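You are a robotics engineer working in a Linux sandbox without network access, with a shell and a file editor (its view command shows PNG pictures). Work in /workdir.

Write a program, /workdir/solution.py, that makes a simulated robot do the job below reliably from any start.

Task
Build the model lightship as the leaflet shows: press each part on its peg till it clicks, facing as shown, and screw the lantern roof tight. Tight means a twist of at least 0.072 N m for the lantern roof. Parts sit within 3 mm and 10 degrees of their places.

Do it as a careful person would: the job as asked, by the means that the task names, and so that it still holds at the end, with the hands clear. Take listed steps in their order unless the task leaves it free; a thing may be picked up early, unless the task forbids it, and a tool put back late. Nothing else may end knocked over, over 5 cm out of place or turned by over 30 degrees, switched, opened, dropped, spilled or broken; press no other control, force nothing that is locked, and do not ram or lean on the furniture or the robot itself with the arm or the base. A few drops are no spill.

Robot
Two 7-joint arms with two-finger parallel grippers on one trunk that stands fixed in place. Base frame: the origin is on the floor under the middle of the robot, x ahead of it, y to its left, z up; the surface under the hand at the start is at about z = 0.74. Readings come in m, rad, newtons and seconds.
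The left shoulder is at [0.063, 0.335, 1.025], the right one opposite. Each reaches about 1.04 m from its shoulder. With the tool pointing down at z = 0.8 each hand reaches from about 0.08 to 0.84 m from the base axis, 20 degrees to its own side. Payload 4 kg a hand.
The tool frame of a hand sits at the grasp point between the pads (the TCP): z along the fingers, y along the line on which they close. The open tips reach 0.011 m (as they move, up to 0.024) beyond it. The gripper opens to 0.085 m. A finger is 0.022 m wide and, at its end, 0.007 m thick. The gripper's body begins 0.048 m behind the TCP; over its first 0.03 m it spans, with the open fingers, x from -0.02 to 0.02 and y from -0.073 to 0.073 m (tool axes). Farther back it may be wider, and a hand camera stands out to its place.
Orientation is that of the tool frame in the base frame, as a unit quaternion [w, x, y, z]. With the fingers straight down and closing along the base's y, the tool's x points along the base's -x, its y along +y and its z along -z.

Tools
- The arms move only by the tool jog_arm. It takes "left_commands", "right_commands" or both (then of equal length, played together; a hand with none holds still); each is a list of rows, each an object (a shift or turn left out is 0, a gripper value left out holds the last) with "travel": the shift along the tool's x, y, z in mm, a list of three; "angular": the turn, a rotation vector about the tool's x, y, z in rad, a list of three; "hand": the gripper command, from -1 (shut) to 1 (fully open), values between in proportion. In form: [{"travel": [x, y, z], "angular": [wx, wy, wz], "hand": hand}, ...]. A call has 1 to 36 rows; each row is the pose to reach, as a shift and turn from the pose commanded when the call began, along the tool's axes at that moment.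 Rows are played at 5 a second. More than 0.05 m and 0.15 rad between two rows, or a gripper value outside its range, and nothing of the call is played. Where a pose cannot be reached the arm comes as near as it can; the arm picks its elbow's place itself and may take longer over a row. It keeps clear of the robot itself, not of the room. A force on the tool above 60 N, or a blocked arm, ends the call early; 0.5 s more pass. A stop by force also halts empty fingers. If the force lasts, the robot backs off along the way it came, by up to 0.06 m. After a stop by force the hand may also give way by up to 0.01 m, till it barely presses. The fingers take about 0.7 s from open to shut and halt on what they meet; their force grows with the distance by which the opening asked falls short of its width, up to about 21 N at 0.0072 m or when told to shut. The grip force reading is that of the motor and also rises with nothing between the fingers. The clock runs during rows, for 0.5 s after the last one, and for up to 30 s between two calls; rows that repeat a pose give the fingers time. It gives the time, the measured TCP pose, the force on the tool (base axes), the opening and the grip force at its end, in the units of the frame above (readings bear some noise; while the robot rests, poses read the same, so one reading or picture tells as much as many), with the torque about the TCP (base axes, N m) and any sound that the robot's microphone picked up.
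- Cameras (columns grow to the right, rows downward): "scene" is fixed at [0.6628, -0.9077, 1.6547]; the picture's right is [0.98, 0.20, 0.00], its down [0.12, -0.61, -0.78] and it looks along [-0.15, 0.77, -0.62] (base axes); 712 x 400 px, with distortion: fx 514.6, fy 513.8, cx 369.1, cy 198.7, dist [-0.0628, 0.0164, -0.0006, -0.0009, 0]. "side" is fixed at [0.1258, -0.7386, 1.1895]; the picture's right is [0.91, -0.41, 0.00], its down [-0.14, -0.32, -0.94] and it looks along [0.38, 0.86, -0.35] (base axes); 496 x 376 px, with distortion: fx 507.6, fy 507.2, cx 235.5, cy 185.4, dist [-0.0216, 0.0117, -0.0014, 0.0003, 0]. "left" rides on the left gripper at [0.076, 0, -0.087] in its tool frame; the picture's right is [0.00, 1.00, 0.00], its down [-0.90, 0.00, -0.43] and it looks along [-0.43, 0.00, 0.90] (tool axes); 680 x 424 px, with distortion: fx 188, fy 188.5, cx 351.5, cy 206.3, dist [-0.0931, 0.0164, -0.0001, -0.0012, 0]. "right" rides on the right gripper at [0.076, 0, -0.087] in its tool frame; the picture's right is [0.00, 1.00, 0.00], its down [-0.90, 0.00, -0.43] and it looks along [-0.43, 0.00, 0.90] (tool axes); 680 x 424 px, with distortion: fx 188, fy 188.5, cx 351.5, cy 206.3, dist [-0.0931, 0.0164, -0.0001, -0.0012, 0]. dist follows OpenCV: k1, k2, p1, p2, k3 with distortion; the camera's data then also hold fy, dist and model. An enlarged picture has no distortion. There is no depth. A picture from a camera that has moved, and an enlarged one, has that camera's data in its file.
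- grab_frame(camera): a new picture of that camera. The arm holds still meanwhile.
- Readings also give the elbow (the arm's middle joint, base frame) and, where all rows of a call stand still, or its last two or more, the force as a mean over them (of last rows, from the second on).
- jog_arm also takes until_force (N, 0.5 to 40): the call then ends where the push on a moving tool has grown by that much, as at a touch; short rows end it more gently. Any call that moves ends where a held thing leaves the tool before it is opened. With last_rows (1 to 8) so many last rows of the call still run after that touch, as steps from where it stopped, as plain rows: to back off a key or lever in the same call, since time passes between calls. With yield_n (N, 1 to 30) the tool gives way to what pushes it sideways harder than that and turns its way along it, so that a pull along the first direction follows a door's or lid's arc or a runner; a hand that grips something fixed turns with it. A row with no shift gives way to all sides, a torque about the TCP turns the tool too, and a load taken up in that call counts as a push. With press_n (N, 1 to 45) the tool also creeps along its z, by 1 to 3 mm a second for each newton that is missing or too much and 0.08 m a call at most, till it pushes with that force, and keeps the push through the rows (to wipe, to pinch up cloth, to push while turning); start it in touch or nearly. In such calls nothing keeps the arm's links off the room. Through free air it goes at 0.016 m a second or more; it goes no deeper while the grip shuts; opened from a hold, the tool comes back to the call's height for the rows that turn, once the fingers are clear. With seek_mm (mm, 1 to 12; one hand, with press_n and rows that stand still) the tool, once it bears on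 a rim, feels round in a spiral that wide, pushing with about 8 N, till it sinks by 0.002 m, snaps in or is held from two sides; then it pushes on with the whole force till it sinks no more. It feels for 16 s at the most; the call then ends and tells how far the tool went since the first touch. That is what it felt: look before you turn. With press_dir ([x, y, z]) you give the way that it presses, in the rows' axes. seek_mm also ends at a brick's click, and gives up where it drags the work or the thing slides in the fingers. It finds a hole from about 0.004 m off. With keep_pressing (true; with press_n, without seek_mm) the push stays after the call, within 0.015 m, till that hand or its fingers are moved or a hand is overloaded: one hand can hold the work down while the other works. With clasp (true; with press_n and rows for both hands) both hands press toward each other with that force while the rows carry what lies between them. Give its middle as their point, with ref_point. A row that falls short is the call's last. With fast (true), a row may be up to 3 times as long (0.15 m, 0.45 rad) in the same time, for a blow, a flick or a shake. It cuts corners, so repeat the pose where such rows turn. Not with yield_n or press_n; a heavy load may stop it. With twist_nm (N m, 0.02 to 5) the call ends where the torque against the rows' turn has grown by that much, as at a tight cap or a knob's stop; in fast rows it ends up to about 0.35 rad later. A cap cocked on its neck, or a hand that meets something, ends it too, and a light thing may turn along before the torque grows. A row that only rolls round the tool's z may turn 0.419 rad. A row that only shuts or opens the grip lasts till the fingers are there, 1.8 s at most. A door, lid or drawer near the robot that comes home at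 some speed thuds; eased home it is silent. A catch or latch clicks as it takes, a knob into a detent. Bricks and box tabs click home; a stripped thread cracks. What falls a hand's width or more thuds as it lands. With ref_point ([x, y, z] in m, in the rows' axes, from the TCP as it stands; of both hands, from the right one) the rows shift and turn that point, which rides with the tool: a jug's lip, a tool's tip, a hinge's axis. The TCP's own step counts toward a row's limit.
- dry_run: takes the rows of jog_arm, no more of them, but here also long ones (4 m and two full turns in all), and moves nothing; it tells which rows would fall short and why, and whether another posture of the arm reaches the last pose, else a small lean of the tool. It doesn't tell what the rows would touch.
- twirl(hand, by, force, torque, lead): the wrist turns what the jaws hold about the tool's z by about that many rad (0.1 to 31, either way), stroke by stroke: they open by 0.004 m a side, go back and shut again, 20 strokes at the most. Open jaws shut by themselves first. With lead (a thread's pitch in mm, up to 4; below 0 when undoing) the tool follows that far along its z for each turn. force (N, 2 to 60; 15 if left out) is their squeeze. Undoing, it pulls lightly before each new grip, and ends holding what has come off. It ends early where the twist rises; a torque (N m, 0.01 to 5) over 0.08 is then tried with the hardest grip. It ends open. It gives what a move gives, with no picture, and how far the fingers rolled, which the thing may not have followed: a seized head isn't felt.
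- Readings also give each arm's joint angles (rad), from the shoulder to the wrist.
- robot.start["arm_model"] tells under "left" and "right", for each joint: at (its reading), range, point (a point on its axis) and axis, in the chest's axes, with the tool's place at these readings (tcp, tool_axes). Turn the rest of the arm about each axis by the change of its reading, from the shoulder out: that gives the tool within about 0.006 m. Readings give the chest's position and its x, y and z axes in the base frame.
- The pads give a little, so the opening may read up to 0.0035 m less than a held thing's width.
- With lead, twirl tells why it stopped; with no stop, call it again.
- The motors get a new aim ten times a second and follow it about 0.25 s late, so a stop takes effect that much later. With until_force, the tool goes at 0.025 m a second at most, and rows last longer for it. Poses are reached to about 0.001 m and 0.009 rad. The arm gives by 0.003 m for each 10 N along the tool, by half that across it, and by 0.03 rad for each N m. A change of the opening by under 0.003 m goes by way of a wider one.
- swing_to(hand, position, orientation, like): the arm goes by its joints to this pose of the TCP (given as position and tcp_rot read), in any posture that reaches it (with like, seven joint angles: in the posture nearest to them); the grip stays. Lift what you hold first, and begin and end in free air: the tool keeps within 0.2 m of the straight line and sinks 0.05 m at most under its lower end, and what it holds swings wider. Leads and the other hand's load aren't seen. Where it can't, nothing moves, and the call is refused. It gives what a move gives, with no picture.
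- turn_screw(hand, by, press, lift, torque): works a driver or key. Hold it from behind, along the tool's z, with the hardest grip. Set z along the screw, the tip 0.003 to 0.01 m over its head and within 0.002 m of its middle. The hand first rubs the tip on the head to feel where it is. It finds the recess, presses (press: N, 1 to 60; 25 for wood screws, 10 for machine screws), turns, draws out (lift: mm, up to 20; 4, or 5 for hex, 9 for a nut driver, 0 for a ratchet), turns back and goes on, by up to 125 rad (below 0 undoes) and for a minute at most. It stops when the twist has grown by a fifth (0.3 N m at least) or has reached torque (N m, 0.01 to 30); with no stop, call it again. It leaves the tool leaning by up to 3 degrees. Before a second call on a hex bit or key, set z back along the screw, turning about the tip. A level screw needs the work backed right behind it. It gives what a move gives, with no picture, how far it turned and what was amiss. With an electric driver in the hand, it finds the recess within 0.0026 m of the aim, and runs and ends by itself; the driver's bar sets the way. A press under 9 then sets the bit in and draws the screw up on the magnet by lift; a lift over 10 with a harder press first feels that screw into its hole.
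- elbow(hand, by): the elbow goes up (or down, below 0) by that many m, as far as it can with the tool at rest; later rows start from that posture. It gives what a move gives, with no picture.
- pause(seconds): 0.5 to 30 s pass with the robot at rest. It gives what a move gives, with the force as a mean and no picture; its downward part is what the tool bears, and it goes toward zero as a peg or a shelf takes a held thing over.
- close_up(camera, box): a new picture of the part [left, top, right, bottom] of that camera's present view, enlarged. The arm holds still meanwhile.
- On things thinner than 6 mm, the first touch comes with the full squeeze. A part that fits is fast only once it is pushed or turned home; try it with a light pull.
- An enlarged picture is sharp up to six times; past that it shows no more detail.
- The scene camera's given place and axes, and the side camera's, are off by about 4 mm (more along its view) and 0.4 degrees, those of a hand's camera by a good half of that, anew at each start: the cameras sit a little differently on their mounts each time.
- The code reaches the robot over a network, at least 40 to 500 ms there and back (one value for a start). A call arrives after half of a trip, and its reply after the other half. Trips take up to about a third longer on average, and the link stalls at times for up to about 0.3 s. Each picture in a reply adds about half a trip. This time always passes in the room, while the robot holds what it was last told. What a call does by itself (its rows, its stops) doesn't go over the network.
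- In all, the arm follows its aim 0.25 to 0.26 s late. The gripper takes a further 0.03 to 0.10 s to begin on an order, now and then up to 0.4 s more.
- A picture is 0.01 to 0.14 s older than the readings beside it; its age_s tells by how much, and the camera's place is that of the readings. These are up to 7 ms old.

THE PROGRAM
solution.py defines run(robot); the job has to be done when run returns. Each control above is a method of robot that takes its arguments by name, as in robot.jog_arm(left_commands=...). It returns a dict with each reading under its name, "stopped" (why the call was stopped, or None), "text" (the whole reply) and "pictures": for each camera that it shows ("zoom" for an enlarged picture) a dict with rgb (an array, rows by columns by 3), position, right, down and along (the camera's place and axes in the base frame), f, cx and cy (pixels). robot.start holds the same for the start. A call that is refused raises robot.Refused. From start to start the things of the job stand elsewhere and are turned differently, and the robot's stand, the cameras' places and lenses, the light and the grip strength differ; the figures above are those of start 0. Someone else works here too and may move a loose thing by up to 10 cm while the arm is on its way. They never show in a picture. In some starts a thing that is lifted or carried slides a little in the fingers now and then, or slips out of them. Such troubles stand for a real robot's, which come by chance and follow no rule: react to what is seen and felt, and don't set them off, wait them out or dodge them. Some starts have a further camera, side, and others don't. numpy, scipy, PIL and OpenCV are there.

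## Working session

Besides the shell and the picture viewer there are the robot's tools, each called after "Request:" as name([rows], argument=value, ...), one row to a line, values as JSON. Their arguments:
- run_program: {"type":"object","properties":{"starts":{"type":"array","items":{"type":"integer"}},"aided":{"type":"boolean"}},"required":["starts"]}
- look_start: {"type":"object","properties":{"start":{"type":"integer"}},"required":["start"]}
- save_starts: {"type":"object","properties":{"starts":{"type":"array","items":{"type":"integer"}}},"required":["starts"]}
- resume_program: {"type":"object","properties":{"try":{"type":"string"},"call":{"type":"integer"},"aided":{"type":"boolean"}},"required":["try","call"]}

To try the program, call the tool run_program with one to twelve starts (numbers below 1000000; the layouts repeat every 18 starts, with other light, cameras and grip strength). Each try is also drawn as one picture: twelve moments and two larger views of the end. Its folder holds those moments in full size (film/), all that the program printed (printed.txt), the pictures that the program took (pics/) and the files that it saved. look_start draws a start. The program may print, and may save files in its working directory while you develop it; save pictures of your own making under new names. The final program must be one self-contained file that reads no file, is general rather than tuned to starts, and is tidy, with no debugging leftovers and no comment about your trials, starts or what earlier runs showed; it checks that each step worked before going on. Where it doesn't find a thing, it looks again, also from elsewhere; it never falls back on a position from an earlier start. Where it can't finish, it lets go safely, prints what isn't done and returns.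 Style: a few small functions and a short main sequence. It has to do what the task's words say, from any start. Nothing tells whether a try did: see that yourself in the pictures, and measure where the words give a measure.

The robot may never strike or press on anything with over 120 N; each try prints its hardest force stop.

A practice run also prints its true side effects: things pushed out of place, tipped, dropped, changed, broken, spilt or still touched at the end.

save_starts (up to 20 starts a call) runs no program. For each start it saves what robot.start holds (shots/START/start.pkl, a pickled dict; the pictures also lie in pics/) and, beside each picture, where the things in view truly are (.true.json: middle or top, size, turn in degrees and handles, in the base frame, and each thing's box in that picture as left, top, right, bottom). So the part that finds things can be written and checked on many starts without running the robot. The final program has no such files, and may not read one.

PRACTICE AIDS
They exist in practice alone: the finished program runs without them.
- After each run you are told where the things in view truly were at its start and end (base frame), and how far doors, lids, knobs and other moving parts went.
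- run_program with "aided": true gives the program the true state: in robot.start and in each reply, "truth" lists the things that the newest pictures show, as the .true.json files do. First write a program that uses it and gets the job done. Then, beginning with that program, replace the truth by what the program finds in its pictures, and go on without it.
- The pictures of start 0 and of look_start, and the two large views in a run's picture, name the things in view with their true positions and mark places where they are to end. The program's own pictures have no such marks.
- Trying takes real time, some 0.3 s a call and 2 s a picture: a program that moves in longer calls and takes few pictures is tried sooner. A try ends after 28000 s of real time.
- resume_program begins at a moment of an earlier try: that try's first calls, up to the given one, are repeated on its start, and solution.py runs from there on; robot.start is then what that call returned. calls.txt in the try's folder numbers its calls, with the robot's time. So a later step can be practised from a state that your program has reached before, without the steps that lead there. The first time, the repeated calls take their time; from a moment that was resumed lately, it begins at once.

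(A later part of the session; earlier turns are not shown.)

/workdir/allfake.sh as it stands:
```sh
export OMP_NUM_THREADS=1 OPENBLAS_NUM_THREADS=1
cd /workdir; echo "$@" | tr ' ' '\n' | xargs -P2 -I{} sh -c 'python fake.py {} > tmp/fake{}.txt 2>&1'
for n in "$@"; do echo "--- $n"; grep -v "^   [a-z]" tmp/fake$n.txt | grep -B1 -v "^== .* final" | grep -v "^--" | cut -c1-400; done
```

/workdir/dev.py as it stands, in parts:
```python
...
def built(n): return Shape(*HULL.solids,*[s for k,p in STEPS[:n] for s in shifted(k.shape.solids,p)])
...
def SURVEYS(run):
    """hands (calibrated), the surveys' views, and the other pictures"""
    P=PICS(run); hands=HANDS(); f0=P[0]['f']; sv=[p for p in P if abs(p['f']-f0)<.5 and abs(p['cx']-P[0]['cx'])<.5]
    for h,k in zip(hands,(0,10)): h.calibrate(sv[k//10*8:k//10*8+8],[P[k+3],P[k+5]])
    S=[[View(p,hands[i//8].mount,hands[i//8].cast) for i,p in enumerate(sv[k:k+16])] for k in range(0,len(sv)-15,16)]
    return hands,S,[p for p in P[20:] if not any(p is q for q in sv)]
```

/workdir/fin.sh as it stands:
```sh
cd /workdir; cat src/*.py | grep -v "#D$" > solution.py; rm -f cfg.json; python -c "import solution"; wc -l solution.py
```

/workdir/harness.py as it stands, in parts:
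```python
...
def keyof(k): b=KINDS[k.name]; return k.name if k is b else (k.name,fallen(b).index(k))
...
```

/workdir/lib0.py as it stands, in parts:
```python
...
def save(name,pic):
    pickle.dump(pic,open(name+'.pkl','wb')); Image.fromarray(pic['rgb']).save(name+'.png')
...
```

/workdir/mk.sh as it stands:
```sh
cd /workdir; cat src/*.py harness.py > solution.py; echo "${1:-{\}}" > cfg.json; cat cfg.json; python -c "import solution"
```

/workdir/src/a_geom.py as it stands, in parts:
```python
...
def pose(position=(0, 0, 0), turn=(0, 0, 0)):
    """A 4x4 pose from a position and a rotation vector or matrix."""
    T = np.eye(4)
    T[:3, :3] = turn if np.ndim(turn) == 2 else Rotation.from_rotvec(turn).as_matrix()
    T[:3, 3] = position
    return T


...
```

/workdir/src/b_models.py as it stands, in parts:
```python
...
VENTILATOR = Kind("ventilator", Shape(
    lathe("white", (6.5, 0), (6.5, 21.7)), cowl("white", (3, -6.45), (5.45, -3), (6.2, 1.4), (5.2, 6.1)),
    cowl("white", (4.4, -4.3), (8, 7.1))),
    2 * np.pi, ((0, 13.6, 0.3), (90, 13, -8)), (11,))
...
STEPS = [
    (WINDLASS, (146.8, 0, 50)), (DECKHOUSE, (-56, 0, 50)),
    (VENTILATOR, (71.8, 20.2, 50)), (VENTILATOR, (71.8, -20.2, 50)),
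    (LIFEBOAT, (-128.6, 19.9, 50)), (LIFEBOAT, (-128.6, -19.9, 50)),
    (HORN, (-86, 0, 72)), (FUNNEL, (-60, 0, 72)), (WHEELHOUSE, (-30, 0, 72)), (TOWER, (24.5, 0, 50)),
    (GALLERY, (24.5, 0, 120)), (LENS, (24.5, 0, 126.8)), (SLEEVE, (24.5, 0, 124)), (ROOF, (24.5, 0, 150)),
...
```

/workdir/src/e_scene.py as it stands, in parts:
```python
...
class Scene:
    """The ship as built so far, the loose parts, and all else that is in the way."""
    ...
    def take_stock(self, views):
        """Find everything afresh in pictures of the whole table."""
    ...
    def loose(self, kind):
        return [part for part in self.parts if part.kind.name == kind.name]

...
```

```bash
cd /workdir; export OMP_NUM_THREADS=1 OPENBLAS_NUM_THREADS=1
cat > tmp/x8.py <<'EOF'
exec(open('dev.py').read())
run=sys.argv[1]
hands,S,O=SURVEYS(run); print(run,len(S))
sc=Scene(); sc.take_stock(S[0])
sc.steps=list(STEPS[3:]); sc.ship.shape=built(3); sc.mishaps=1
def trace(tag,**k):
    if tag=='finds' and k['finds'] and k['finds'][0][1].kind.name=='ventilator': print([(round(s,2),keyof(p.kind),p.pose[:3,3].round(3).tolist()) for s,p in sorted(k['finds'],key=lambda x:-x[0])[:6]])
    if tag=='stranger': print('  stranger?',keyof(k['part'].kind),k['part'].pose[:3,3],round(k['then'],2),round(k['now'],2))
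t=time.time(); sc.take_stock(S[1]); print(time.time()-t)
print([(keyof(p.kind),p.pose[:3,3].round(3).tolist()) for p in sc.loose(VENTILATOR)], len(sc.parts))
EOF
(python tmp/x8.py 034_start70 > tmp/x8a.txt 2>&1 &) ; timeout 560 python tmp/x8.py 034_start69 > tmp/x8b.txt 2>&1; sleep 15; cat tmp/x8a.txt tmp/x8b.txt
```

```text
034_start70 3
[(np.float64(0.25), ('ventilator', 4), [0.547, -0.391, 0.74]), (np.float64(0.24), ('ventilator', 1), [0.547, -0.392, 0.74]), (np.float64(0.21), 'ventilator', [0.794, -0.447, 0.74]), (np.float64(0.21), ('ventilator', 4), [0.547, -0.351, 0.74]), (np.float64(0.21), ('ventilator', 0), [0.542, -0.392, 0.74]), (np.float64(0.21), ('ventilator', 2), [0.548, -0.391, 0.74])]
  stranger? ('ventilator', 4) [ 0.547 -0.391  0.74 ] 0.32 0.31
  stranger? ('ventilator', 1) [ 0.547 -0.392  0.74 ] 0.3 0.29
95.89581203460693
[('ventilator', [0.794, -0.447, 0.74])] 14
034_start69 8
[(np.float64(0.32), 'ventilator', [0.503, 0.044, 0.754]), (np.float64(0.2), ('ventilator', 2), [0.498, -0.301, 0.74]), (np.float64(0.19), ('ventilator', 2), [0.498, -0.461, 0.74]), (np.float64(0.19), ('ventilator', 4), [0.498, -0.34, 0.74]), (np.float64(0.18), ('ventilator', 3), [0.498, -0.462, 0.74]), (np.float64(0.17), ('ventilator', 2), [0.498, -0.34, 0.74])]
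  stranger? ventilator [0.503 0.044 0.754] 0.01 0.4
125.09259033203125
[('ventilator', [0.503, 0.044, 0.754])] 14
```

```bash
cd /workdir; bash mk.sh '{}' ; time timeout 570 bash allfake.sh 3 9
```

```text
{}
--- 3
== 0 windlass call 42 t 64.6 real 1 left final cost 6.0 tilt 16.0 w [16.0 30.0] head -86.0 -1.0 at [653.0 272.0]
the windlass has clicked home
== 1 deckhouse call 70 t 107.9 real 3 left final cost 1.5 tilt 0.0 w [40.0 54.0] head -86.0 -91.0 at [550.0 118.0]
the deckhouse has clicked home
== 2 ventilator call 92 t 141.9 real 7 right final cost 3.4 tilt 8.0 w [13.6 27.6] head 135.0 -1.0 at [576.8 -61.2]
the ventilator has clicked home
== 3 ventilator call 119 t 193.1 real 9 left final cost 3.6 tilt 8.0 w [13.6 27.6] head 26.0 -1.0 at [455.9 355.3]
the ventilator has clicked home
== 4 lifeboat call 147 t 243.4 real 11 left final cost 1.4 tilt 0.0 w [15.6 29.6] head 43.0 -91.0 at [633.0 327.0]
the lifeboat has clicked home
== 5 lifeboat call 172 t 282.7 real 12 left final cost 2.8 tilt 8.0 w [15.6 29.6] head -33.0 89.0 at [471.0 411.0]
the lifeboat has clicked home
== 6 fog horn call 201 t 343.7 real 14 left final cost 4.5 tilt 8.0 w [18.5 32.5] head 12.0 -1.0 at [698.6 360.3]
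the fog horn is on its seat
the fog horn has clicked home
== 7 funnel call 231 t 392.2 real 15 left final cost 1.5 tilt 0.0 w [19.0 33.0] head -15.0 -91.0 at [561.0 237.0]
the funnel is on its seat
the funnel has clicked home
== 8 wheelhouse call 259 t 441.6 real 17 left final cost 2.1 tilt 0.0 w [34.0 48.0] head 12.0 -91.0 at [579.0 14.0]
the wheelhouse is on its seat
the wheelhouse has clicked home
== 9 light tower call 285 t 484.8 real 18 left final cost 2.5 tilt 8.0 w [24.5 38.5] head -5.0 -31.0 at [552.0 323.0]
the light tower has clicked home
== 10 railed gallery call 310 t 524.4 real 20 left final cost 2.8 tilt 8.0 w [46.0 60.0] head -38.0 -31.0 at [470.0 -8.0]
the railed gallery is on its seat
== 11 beacon lens call 334 t 564.6 real 24 right final cost 6.6 tilt 8.0 w [15.6 29.6] head 19.0 29.0 at [584.0 -122.0]
the beacon lens is on its seat
== 12 lantern sleeve call 360 t 615.1 real 26 left final cost 3.9 tilt 8.0 w [25.0 39.0] head -49.0 -31.0 at [432.0 -92.0]
the lantern sleeve is on its seat
== 13 lantern roof call 387 t 665.9 real 27 right final cost 4.2 tilt 16.0 w [29.6 43.6] head -43.0 29.0 at [490.0 -213.0]
the lantern roof is tight
the lantern roof is on its seat
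== 14 buoy call 415 t 716.1 real 28 right final cost 0.1 tilt 0.0 w [18.0 32.0] head -0.0 14.0 at [577.9 -303.7]
no clear way 4.0
the buoy has clicked home
== 15 mast call 437 t 753.1 real 30 left final cost 6.6 tilt 24.0 w [12.0 26.0] head -45.0 -16.0 at [643.3 -240.4]
the mast has clicked home
== 16 mast call 465 t 806.2 real 32 right final cost 2.1 tilt 8.0 w [12.0 26.0] head 15.0 29.0 at [707.5 -240.3]
the mast has clicked home
calls 495 t 866.5 real 33 cpu 33 {'jog_arm': 0, 'close_up': 0, 'pause': 0, 'twirl': 0, 'swing_to': 0, 'elbow': 0} max elbow y 0.36711600676366096
--- 9
== 0 windlass call 42 t 64.6 real 1 left final cost 5.8 tilt 8.0 w [16.0 23.0] head -34.0 176.0 at [416.0 224.0]
the windlass has clicked home
== 1 deckhouse call 66 t 102.7 real 3 left final cost 4.2 tilt 16.0 w [40.0 54.0] head -36.0 86.0 at [484.0 418.0]
the deckhouse has clicked home
== 2 ventilator call 94 t 147.5 real 4 right final cost 0.5 tilt 0.0 w [13.6 27.6] head 83.0 -4.0 at [458.7 -168.0]
the ventilator has clicked home
== 3 ventilator call 121 t 195.1 real 6 left final cost 2.1 tilt 0.0 w [13.6 27.6] head 36.0 -4.0 at [336.8 320.2]
the ventilator has clicked home
== 4 lifeboat call 150 t 245.3 real 7 left final cost 0.5 tilt 0.0 w [15.6 29.6] head 22.0 -94.0 at [514.0 331.0]
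the lifeboat has clicked home
== 5 lifeboat call 174 t 283.3 real 8 left final cost 0.6 tilt 0.0 w [15.6 29.6] head 15.0 -94.0 at [450.0 158.0]
the lifeboat has clicked home
== 6 fog horn call 197 t 321.6 real 9 left final cost 4.5 tilt 8.0 w [18.5 32.5] head -17.0 -4.0 at [460.2 337.4]
the fog horn is on its seat
the fog horn has clicked home
== 7 funnel call 226 t 369.6 real 11 left final cost 1.1 tilt 0.0 w [19.0 33.0] head -12.0 -94.0 at [346.0 258.0]
the funnel is on its seat
the funnel has clicked home
== 8 wheelhouse call 252 t 413.6 real 13 left final cost 0.6 tilt 0.0 w [34.0 48.0] head 8.0 -94.0 at [429.0 272.0]
the wheelhouse is on its seat
the wheelhouse has clicked home
== 9 light tower call 278 t 456.0 real 14 left final cost 0.2 tilt 0.0 w [24.5 38.5] head -45.0 -34.0 at [426.0 7.0]
the light tower has clicked home
== 10 railed gallery call 299 t 487.8 real 15 left final cost 0.5 tilt 0.0 w [46.0 60.0] head -32.0 -34.0 at [377.0 120.0]
the railed gallery is on its seat
== 11 beacon lens call 323 t 527.8 real 16 right final cost 3.0 tilt 0.0 w [15.6 29.6] head 8.0 26.0 at [422.0 -307.0]
the beacon lens is on its seat
== 12 lantern sleeve call 349 t 577.7 real 18 left final cost 0.5 tilt 0.0 w [25.0 39.0] head -38.0 -34.0 at [468.0 62.0]
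the lantern sleeve is on its seat
== 13 lantern roof call 376 t 627.5 real 19 right final cost 0.3 tilt 0.0 w [29.6 43.6] head 46.0 26.0 at [463.0 -59.0]
the lantern roof is tight
the lantern roof is on its seat
== 14 buoy call 404 t 676.1 real 20 right final cost 0.1 tilt 0.0 w [18.0 32.0] head 15.0 11.0 at [463.0 -213.0]
the buoy has clicked home
== 15 mast call 425 t 710.0 real 21 right final cost 4.1 tilt 16.0 w [12.0 26.0] head 15.0 41.0 at [607.5 -240.4]
the mast has clicked home
== 16 mast call 448 t 747.9 real 23 right final cost 0.0 tilt 0.0 w [12.0 26.0] head 15.0 26.0 at [543.6 -240.3]
the mast has clicked home
calls 474 t 795.9 real 25 cpu 25 {'jog_arm': 0, 'close_up': 0, 'pause': 0, 'twirl': 0, 'swing_to': 0, 'elbow': 0} max elbow y 0.3540822526844708
real	0m33.333s
user	0m57.346s
sys	0m0.506s
```

```bash
cd /workdir; bash fin.sh; python tmp/lint.py | tail -2; grep -n "trace(\|checkpoint\|#D" solution.py; rm -rf src_old7; cp -r src src_old7
```

```text
1698 solution.py
attr once skin_points
120 [(25, 'search'), (23, 'press_slack'), (22, 'sight_part'), (22, 'holds'), (20, 'plan'), (20, 'pick_up'), (20, 'mount'), (20, 'map_table')]
```

Request:
run_program(starts=[71,81,87,88])

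```text
start 71: the program ran to its end; ended at 1181 s after 658 calls; force stops 0; side effects: none; picture: runs/036_start71/film.png
truly, at the start (base frame, m): lightship hull middle [0.54, 0.08, 0.771], turned -90.0 degrees; railed gallery middle [0.7, -0.188, 0.746], turned -149.0 degrees; beacon lens middle [0.291, -0.019, 0.749], turned -178.0 degrees; lantern sleeve middle [0.388, -0.15, 0.753], turned -18.0 degrees; deckhouse middle [0.4, 0.151, 0.755], turned 14.0 degrees; windlass middle [0.43, 0.351, 0.75], turned 97.0 degrees; lifeboat middle [0.53, 0.327, 0.747], turned -180.0 degrees; lifeboat middle [0.58, 0.416, 0.747], turned 120.0 degrees; ventilator middle [0.431, -0.245, 0.757], turned -85.0 degrees; ventilator middle [0.374, 0.071, 0.757], turned 79.0 degrees; wheelhouse middle [0.378, 0.284, 0.751], turned -102.0 degrees; ship funnel middle [0.299, 0.365, 0.761], turned -131.0 degrees; fog horn middle [0.313, 0.218, 0.757], turned -83.0 degrees; light tower middle [0.369, -0.003, 0.793], turned 82.0 degrees; lantern roof middle [0.364, -0.092, 0.752], turned 86.0 degrees; mast middle [0.493, -0.19, 0.8], turned -90.0 degrees
truly, at the end (base frame, m): lightship hull middle [0.54, 0.08, 0.771], turned -90.0 degrees; railed gallery middle [0.54, 0.056, 0.866], turned -121.0 degrees; beacon lens middle [0.54, 0.056, 0.877], turned -150.0 degrees; lantern sleeve middle [0.54, 0.056, 0.877], turned -4.0 degrees; deckhouse middle [0.54, 0.135, 0.805], turned -89.0 degrees; windlass middle [0.54, -0.068, 0.8], turned 90.0 degrees; lifeboat middle [0.56, 0.208, 0.798], turned 89.0 degrees; lifeboat middle [0.52, 0.208, 0.798], turned 89.0 degrees; ventilator middle [0.56, 0.008, 0.807], turned -89.0 degrees; ventilator middle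 [0.52, 0.008, 0.807], turned -89.0 degrees; wheelhouse middle [0.54, 0.109, 0.823], turned 90.0 degrees; ship funnel middle [0.54, 0.139, 0.833], turned 146.0 degrees; fog horn middle [0.539, 0.169, 0.83], turned -90.0 degrees; light tower middle [0.54, 0.055, 0.844], turned 95.0 degrees; lantern roof middle [0.54, 0.055, 0.902], turned 76.0 degrees; mast middle [0.54, 0.248, 0.844], turned -60.0 degrees
the windlass has clicked home
the deckhouse has clicked home
the ventilator has clicked home
the ventilator has slid in the fingers
the ventilator has clicked home
the fingers missed the lifeboat
the lifeboat has clicked home
the lifeboat has clicked home
the fog horn is on its seat
the fog horn has clicked home
the funnel has slid in the fingers
the funnel is on its seat
the funnel has clicked home
the wheelhouse has slid in the fingers
the wheelhouse is on its seat
the wheelhouse has clicked home
the light tower has clicked home
the railed gallery is on its seat
the beacon lens is on its seat
the lantern sleeve is on its seat
the lantern roof is tight
the lantern roof is on its seat
the buoy has clicked home
the mast has clicked home
the mast has clicked home

start 81: the program ran to its end; ended at 1115 s after 577 calls; force stops 0; side effects: none; picture: runs/036_start81/film.png
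truly, at the start (base frame, m): lightship hull middle [0.583, 0.006, 0.771], turned -94.0 degrees; railed gallery middle [0.377, 0.12, 0.746], turned 178.0 degrees; beacon lens middle [0.422, -0.307, 0.749], turned -157.0 degrees; lantern sleeve middle [0.469, 0.062, 0.753], turned -173.0 degrees; deckhouse middle [0.484, 0.418, 0.755], turned 143.0 degrees; windlass middle [0.416, 0.224, 0.75], turned 56.0 degrees; lifeboat middle [0.45, 0.158, 0.747], turned -165.0 degrees; lifeboat middle [0.514, 0.331, 0.747], turned -158.0 degrees; ventilator middle [0.459, -0.169, 0.757], turned -7.0 degrees; ventilator middle [0.337, 0.32, 0.757], turned -54.0 degrees; wheelhouse middle [0.429, 0.271, 0.751], turned -172.0 degrees; ship funnel middle [0.346, 0.258, 0.761], turned -57.0 degrees; fog horn middle [0.461, 0.34, 0.757], turned -107.0 degrees; light tower middle [0.426, 0.007, 0.793], turned -150.0 degrees; lantern roof middle [0.463, -0.059, 0.752], turned 136.0 degrees; mast middle [0.543, -0.24, 0.8], turned -90.0 degrees
truly, at the end (base frame, m): lightship hull middle [0.582, 0.006, 0.771], turned -94.0 degrees; railed gallery middle [0.581, -0.019, 0.866], turned 171.0 degrees; beacon lens middle [0.581, -0.019, 0.877], turned -133.0 degrees; lantern sleeve middle [0.581, -0.019, 0.877], turned -179.0 degrees; deckhouse middle [0.586, 0.061, 0.805], turned -95.0 degrees; windlass middle [0.572, -0.142, 0.8], turned -94.0 degrees; lifeboat middle [0.571, 0.135, 0.798], turned 87.0 degrees; lifeboat middle [0.611, 0.132, 0.798], turned 85.0 degrees; ventilator middle [0.597, -0.067, 0.807], turned -93.0 degrees; ventilator middle [0.557, -0.065, 0.807], turned -94.0 degrees; wheelhouse middle [0.584, 0.035, 0.823], turned 86.0 degrees; ship funnel middle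 [0.587, 0.065, 0.833], turned -135.0 degrees; fog horn middle [0.589, 0.095, 0.83], turned -95.0 degrees; light tower middle [0.581, -0.019, 0.844], turned -171.0 degrees; lantern roof middle [0.581, -0.019, 0.902], turned 107.0 degrees; mast middle [0.575, -0.106, 0.844], turned -79.0 degrees
the windlass has clicked home
the deckhouse has clicked home
the ventilator has clicked home
the ventilator has clicked home
the lifeboat has clicked home
the lifeboat has clicked home
the fog horn is on its seat
the fog horn has clicked home
the funnel is on its seat
the funnel has clicked home
the wheelhouse is on its seat
the wheelhouse has clicked home
the light tower has clicked home
the railed gallery is on its seat
the beacon lens is on its seat
the lantern sleeve is on its seat
the lantern roof is tight
the lantern roof is on its seat
the buoy has clicked home
the mast has clicked home
the mast has clicked home

start 87: the program ran to its end; ended at 1155 s after 567 calls; force stops 0; side effects: none; picture: runs/036_start87/film.png
truly, at the start (base frame, m): lightship hull middle [0.557, 0.115, 0.771], turned -91.0 degrees; railed gallery middle [0.393, -0.108, 0.746], turned -84.0 degrees; beacon lens middle [0.374, 0.182, 0.749], turned -117.0 degrees; lantern sleeve middle [0.321, -0.094, 0.753], turned 51.0 degrees; deckhouse middle [0.705, 0.419, 0.755], turned 116.0 degrees; windlass middle [0.338, 0.348, 0.75], turned 66.0 degrees; lifeboat middle [0.409, 0.246, 0.747], turned 67.0 degrees; lifeboat middle [0.601, 0.419, 0.747], turned -150.0 degrees; ventilator middle [0.459, 0.044, 0.757], turned -178.0 degrees; ventilator middle [0.452, 0.002, 0.757], turned -23.0 degrees; wheelhouse middle [0.301, 0.155, 0.751], turned 146.0 degrees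; ship funnel middle [0.439, 0.194, 0.761], turned -177.0 degrees; fog horn middle [0.453, 0.348, 0.757], turned -35.0 degrees; light tower middle [0.358, 0.419, 0.793], turned -108.0 degrees; lantern roof middle [0.399, -0.045, 0.752], turned -81.0 degrees; mast middle [0.493, -0.19, 0.8], turned -90.0 degrees
truly, at the end (base frame, m): lightship hull middle [0.556, 0.115, 0.771], turned -91.0 degrees; railed gallery middle [0.556, 0.091, 0.866], turned -55.0 degrees; beacon lens middle [0.556, 0.09, 0.877], turned -118.0 degrees; lantern sleeve middle [0.556, 0.091, 0.877], turned 80.0 degrees; deckhouse middle [0.557, 0.17, 0.805], turned -91.0 degrees; windlass middle [0.554, -0.033, 0.8], turned -91.0 degrees; lifeboat middle [0.538, 0.244, 0.798], turned -91.0 degrees; lifeboat middle [0.578, 0.243, 0.798], turned 89.0 degrees; ventilator middle [0.535, 0.043, 0.807], turned -88.0 degrees; ventilator middle [0.575, 0.043, 0.807], turned -88.0 degrees; wheelhouse middle [0.556, 0.144, 0.823], turned 89.0 degrees; ship funnel middle [0.557, 0.174, 0.833], turned 107.0 degrees; fog horn middle [0.557, 0.204, 0.83], turned -91.0 degrees; light tower middle [0.556, 0.09, 0.844], turned -155.0 degrees; lantern roof middle [0.556, 0.09, 0.902], turned -75.0 degrees; mast middle [0.554, 0.003, 0.844], turned -76.0 degrees
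the windlass has clicked home
the deckhouse has clicked home
the ventilator has clicked home
the ventilator has clicked home
the lifeboat has clicked home
the lifeboat has clicked home
the fog horn is on its seat
the fog horn has clicked home
the funnel is on its seat
the funnel has clicked home
the wheelhouse is on its seat
the wheelhouse has clicked home
the light tower has slid in the fingers
the light tower has clicked home
the railed gallery is on its seat
the beacon lens is on its seat
the lantern sleeve is on its seat
the lantern roof is tight
the lantern roof is on its seat
the buoy has clicked home
the mast has clicked home
the mast has clicked home

start 88: the program ran to its end; ended at 1087 s after 598 calls; force stops 0; side effects: none; picture: runs/036_start88/film.png
truly, at the start (base frame, m): lightship hull middle [0.595, 0.005, 0.771], turned -90.0 degrees; railed gallery middle [0.477, -0.214, 0.746], turned 98.0 degrees; beacon lens middle [0.378, 0.08, 0.749], turned -64.0 degrees; lantern sleeve middle [0.709, -0.287, 0.753], turned 64.0 degrees; deckhouse middle [0.366, -0.048, 0.755], turned -88.0 degrees; windlass middle [0.44, 0.392, 0.75], turned -139.0 degrees; lifeboat middle [0.468, 0.111, 0.747], turned -63.0 degrees; lifeboat middle [0.434, 0.306, 0.747], turned 122.0 degrees; ventilator middle [0.369, -0.269, 0.757], turned 93.0 degrees; ventilator middle [0.418, 0.199, 0.757], turned 0.0 degrees; wheelhouse middle [0.554, 0.287, 0.751], turned -79.0 degrees; ship funnel middle [0.468, -0.084, 0.761], turned -92.0 degrees; fog horn middle [0.632, 0.28, 0.757], turned 2.0 degrees; light tower middle [0.388, 0.245, 0.793], turned -39.0 degrees; lantern roof middle [0.471, -0.019, 0.752], turned -29.0 degrees; mast middle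 [0.543, -0.24, 0.8], turned -90.0 degrees
truly, at the end (base frame, m): lightship hull middle [0.595, 0.005, 0.771], turned -90.0 degrees; railed gallery middle [0.595, -0.02, 0.866], turned 111.0 degrees; beacon lens middle [0.595, -0.02, 0.877], turned -50.0 degrees; lantern sleeve middle [0.594, -0.02, 0.877], turned 151.0 degrees; deckhouse middle [0.595, 0.06, 0.805], turned -89.0 degrees; windlass middle [0.595, -0.143, 0.8], turned 89.0 degrees; lifeboat middle [0.615, 0.133, 0.798], turned -91.0 degrees; lifeboat middle [0.575, 0.133, 0.798], turned 91.0 degrees; ventilator middle [0.575, -0.068, 0.807], turned -87.0 degrees; ventilator middle [0.615, -0.068, 0.807], turned -89.0 degrees; wheelhouse middle [0.595, 0.034, 0.823], turned -89.0 degrees; ship funnel middle [0.595, 0.064, 0.833], turned -137.0 degrees; fog horn middle [0.594, 0.093, 0.83], turned -90.0 degrees; light tower middle [0.595, -0.02, 0.844], turned -59.0 degrees; lantern roof middle [0.595, -0.02, 0.902], turned -38.0 degrees; mast middle [0.595, -0.107, 0.844], turned -74.0 degrees
the windlass has clicked home
the deckhouse has clicked home
the ventilator has clicked home
the ventilator has slid in the fingers
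the ventilator has clicked home
the lifeboat has clicked home
the lifeboat has clicked home
the fog horn is on its seat
the deckhouse has sprung loose
the deckhouse has clicked home
the funnel is on its seat
the funnel has clicked home
the wheelhouse is on its seat
the deckhouse has sprung loose
the deckhouse has clicked home
the light tower has clicked home
the railed gallery is on its seat
the beacon lens is on its seat
the lantern sleeve is on its seat
the lantern roof is tight
the lantern roof is on its seat
the buoy has clicked home
the mast has clicked home
the mast has clicked home
```

```bash
cd /workdir; ls runs/036_start88 | head; head -c 600 runs/036_start88/calls.txt; grep -n -i "snap\|pop" runs/036_start88/calls.txt | cut -c1-200 | head -30
```

```text
calls.txt
film
film.png
pics
printed.txt
solution.py
1 3.3 s elbow
2 12.4 s swing_to
3 20.2 s swing_to
4 21.4 s jog_arm
5 21.5 s close_up
6 23.3 s jog_arm
7 23.4 s close_up
8 25.1 s jog_arm
9 25.2 s close_up
10 25.4 s close_up
11 26.9 s jog_arm
12 27.0 s close_up
13 27.2 s close_up
14 29.1 s jog_arm
15 29.2 s close_up
16 30.7 s jog_arm
17 30.8 s close_up
18 32.5 s jog_arm
19 32.6 s close_up
20 34.3 s jog_arm
21 34.4 s close_up
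22 36.5 s jog_arm
23 38.2 s swing_to
24 39.6 s jog_arm
25 39.8 s close_up
26 41.5 s jog_arm
27 41.6 s close_up
28 43.2 s jog_arm
29 43.4 s close_up
30 43.6 s close_up
31 45.1 s jog_arm
32 45.2 s close_up
33 45.4 s close_up
```

View /workdir/runs/036_start88/film.png

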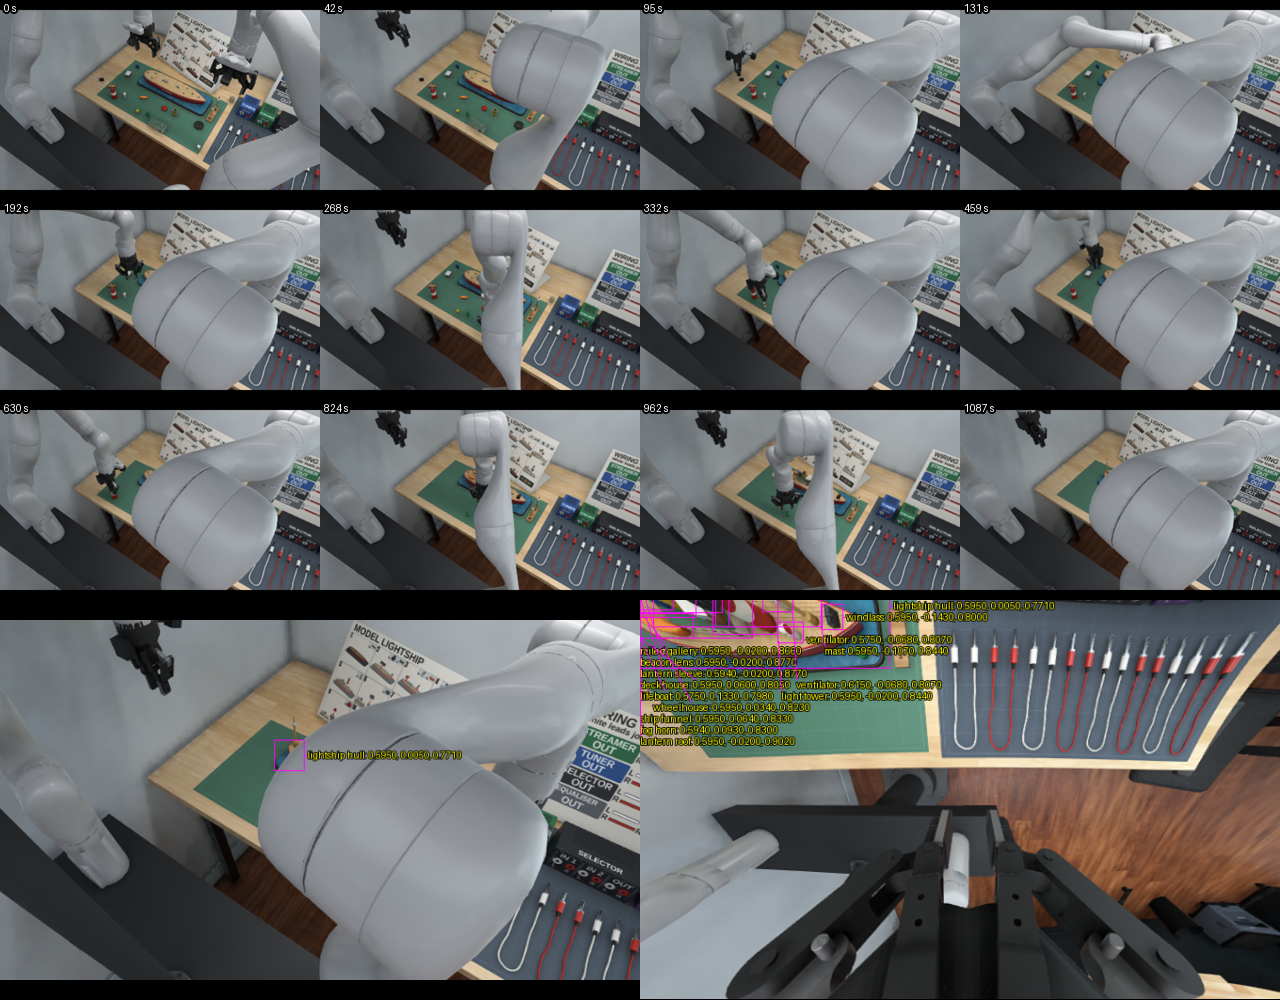

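```bash
cd /workdir; export OMP_NUM_THREADS=1 OPENBLAS_NUM_THREADS=1; grep -l "pop" runs/*/printed.txt | head -40; grep -h "pop" runs/*/printed.txt | cut -c1-170 | head -50
```

```text
runs/009_start0/printed.txt
runs/015_start18/printed.txt
runs/016_start20/printed.txt
runs/016_start22/printed.txt
runs/017_start22/printed.txt
runs/018_start22/printed.txt
runs/021_start41/printed.txt
  pull rel [0.1, -1.4, -3.5] F [-0.4, 0.3, 1.5] M [-0.01, 0.05, -0.01] open 14.9 t 245.7 stopped: stopped in row 5 (left hand): the force on the tool changed by as much a
  pull rel [1.9, -1.6, -2.7] F [0.3, -0.3, 2.2] M [-0.04, -0.03, 0.0] open 14.5 t 279.7 stopped: stopped in row 3 (left hand): the force on the tool changed by as much as
  seek rel [-0.7, 1.5, 0.0] F [-0.1, 0.0, 0.2] M [-0.04, -0.05, -0.04] open 18.3 t 310.1 stopped: stopped in row 3 (left hand): it sank and bears again, or is held from t
  seek rel [3.7, -0.5, 0.1] F [0.4, 0.0, 0.6] M [-0.03, -0.01, -0.02] open 33.6 t 392.6 stopped: stopped in row 3 (left hand): it sank and bears again, or is held from tw
   ! 242 jog_arm  {'heard': 'snap, pop'}
   push 10 [-0.1 -0.3 0.1] F [0.4, -1.7, -0.6]  snap, pop
   ! 244 jog_arm  {'heard': 'snap, pop'}
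   push 10 [0.5 0.2 -0.0] F [1.2, -0.4, 0.5]  snap, pop
   ! 232 jog_arm  {'heard': 'snap, pop'}
   push 10 [-0.2 0.1 0.1] F [0.0, -3.3, -0.8]  snap, pop
   ! 233 jog_arm  {'heard': 'snap, pop'}
push 386.7 [520.8 117.2 851.8] [0.3, -1.0, 2.4] [-0.08, -0.04, 0.03] [18.9] snap, pop ST {'khouse': 805.0, 'lhouse': 751.0, 'funnel': 833.0, 'g horn': 830.0}
   ! 235 jog_arm  {'heard': 'snap, pop'}
push 388.7 [521.0 117.2 851.6] [-0.4, -1.2, 2.7] [0.08, 0.21, 0.03] [18.9] snap, pop  {'khouse': 805.0, 'lhouse': 751.0, 'funnel': 833.0, 'g horn': 830.0}
   ! 220 jog_arm  {'heard': 'snap, pop'}
   tap 8 left tilt 8.0 [-0.2 -0.6 -11.1] F [0.7, -0.6, 0.5] snap, pop
```

```bash
cd /workdir; ls runs/036_start71/pics | grep -c zoom.png; ls runs/036_start71/pics | grep png | sed -n 20,90p | tr '\n' ' '; echo; awk '$1>=170 && $1<=260' runs/036_start71/calls.txt | awk '{printf "%s:%s:%s ", $1,$2,substr($4,1,3)}'
```

```text
118
037_zoom.png 040_zoom.png 042_zoom.png 044_zoom.png 046_zoom.png 054_zoom.png 060_zoom.png 069_zoom.png 081_zoom.png 087_zoom.png 092_zoom.png 099_zoom.png 121_zoom.png 131_zoom.png 136_zoom.png 143_zoom.png 154_zoom.png 162_zoom.png 167_zoom.png 175_zoom.png 180_zoom.png 190_zoom.png 195_zoom.png 201_zoom.png 210_zoom.png 219_zoom.png 229_zoom.png 232_zoom.png 234_zoom.png 236_zoom.png 238_zoom.png 240_zoom.png 242_zoom.png 244_zoom.png 248_zoom.png 250_zoom.png 253_zoom.png 255_zoom.png 257_zoom.png 259_zoom.png 261_zoom.png 263_zoom.png 271_zoom.png 275_zoom.png 282_zoom.png 292_zoom.png 298_zoom.png 302_zoom.png 310_zoom.png 321_zoom.png 327_zoom.png 332_zoom.png 338_zoom.png 347_zoom.png 359_zoom.png 363_zoom.png 371_zoom.png 376_zoom.png 387_zoom.png 391_zoom.png 396_zoom.png 405_zoom.png 417_zoom.png 423_zoom.png 431_zoom.png 437_zoom.png 447_zoom.png 453_zoom.png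 458_zoom.png 463_zoom.png 471_zoom.png 
170:283.2:jog 171:284.1:jog 172:285.2:pau 173:285.2:clo 174:287.4:jog 175:288.1:jog 176:290.7:jog 177:293.1:jog 178:294.1:jog 179:295.6:jog 180:296.7:pau 181:296.8:clo 182:298.1:jog 183:301.2:jog 184:302.2:jog 185:304.0:swi 186:305.9:jog 187:309.6:jog 188:310.6:pau 189:310.7:clo 190:314.9:jog 191:316.0:jog 192:317.2:jog 193:318.8:jog 194:319.9:jog 195:321.9:jog 196:323.1:jog 197:323.8:swi 198:325.0:jog 199:325.1:clo 200:326.6:jog 201:326.7:clo 202:328.4:jog 203:328.4:clo 204:329.8:jog 205:329.9:clo 206:331.8:jog 207:331.9:clo 208:333.4:jog 209:333.5:clo 210:335.1:jog 211:335.1:clo 212:336.7:jog 213:336.8:clo 214:338.8:jog 215:340.3:swi 216:341.9:jog 217:341.9:clo 218:343.5:jog 219:343.6:clo 220:345.2:jog 221:345.2:clo 222:346.6:jog 223:346.6:clo 224:348.6:jog 225:348.6:clo 226:350.0:jog 227:350.1:clo 228:351.7:jog 229:351.7:clo 230:353.3:jog 231:353.4:clo 232:355.9:jog 233:358.3:swi 234:390.2:jog 235:391.2:jog 236:395.0:jog 237:396.0:pau 238:396.1:clo 239:402.8:jog 240:403.9:jog 241:405.2:pau 242:405.2:clo 243:407.1:jog 244:409.9:jog 245:411.7:jog 246:412.6:jog 247:413.7:pau 248:413.7:clo 249:417.1:jog 250:417.8:jog 251:418.6:jog 252:419.3:jog 253:421.9:jog 254:424.0:jog 255:424.9:jog 256:426.6:jog 257:427.6:pau 258:427.7:clo 259:428.9:jog 260:430.8:jog 
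```

```bash
cd /workdir; export OMP_NUM_THREADS=1; python - <<'EOF'
from PIL import Image
import numpy as np
ns=[162,167,175,180,190,195,201,210,219,229,271,275]
W=Image.new('RGB',(4*400,3*250))
for k,n in enumerate(ns):
    im=Image.open(f'/workdir/runs/036_start71/pics/{n:03d}_zoom.png').convert('RGB').resize((400,250))
    from PIL import ImageDraw
    ImageDraw.Draw(im).text((4,4),str(n),fill=(255,255,0))
    W.paste(im,(400*(k%4),250*(k//4)))
W.save('/workdir/v/t.png')
EOF
```

```text
(no output)
```

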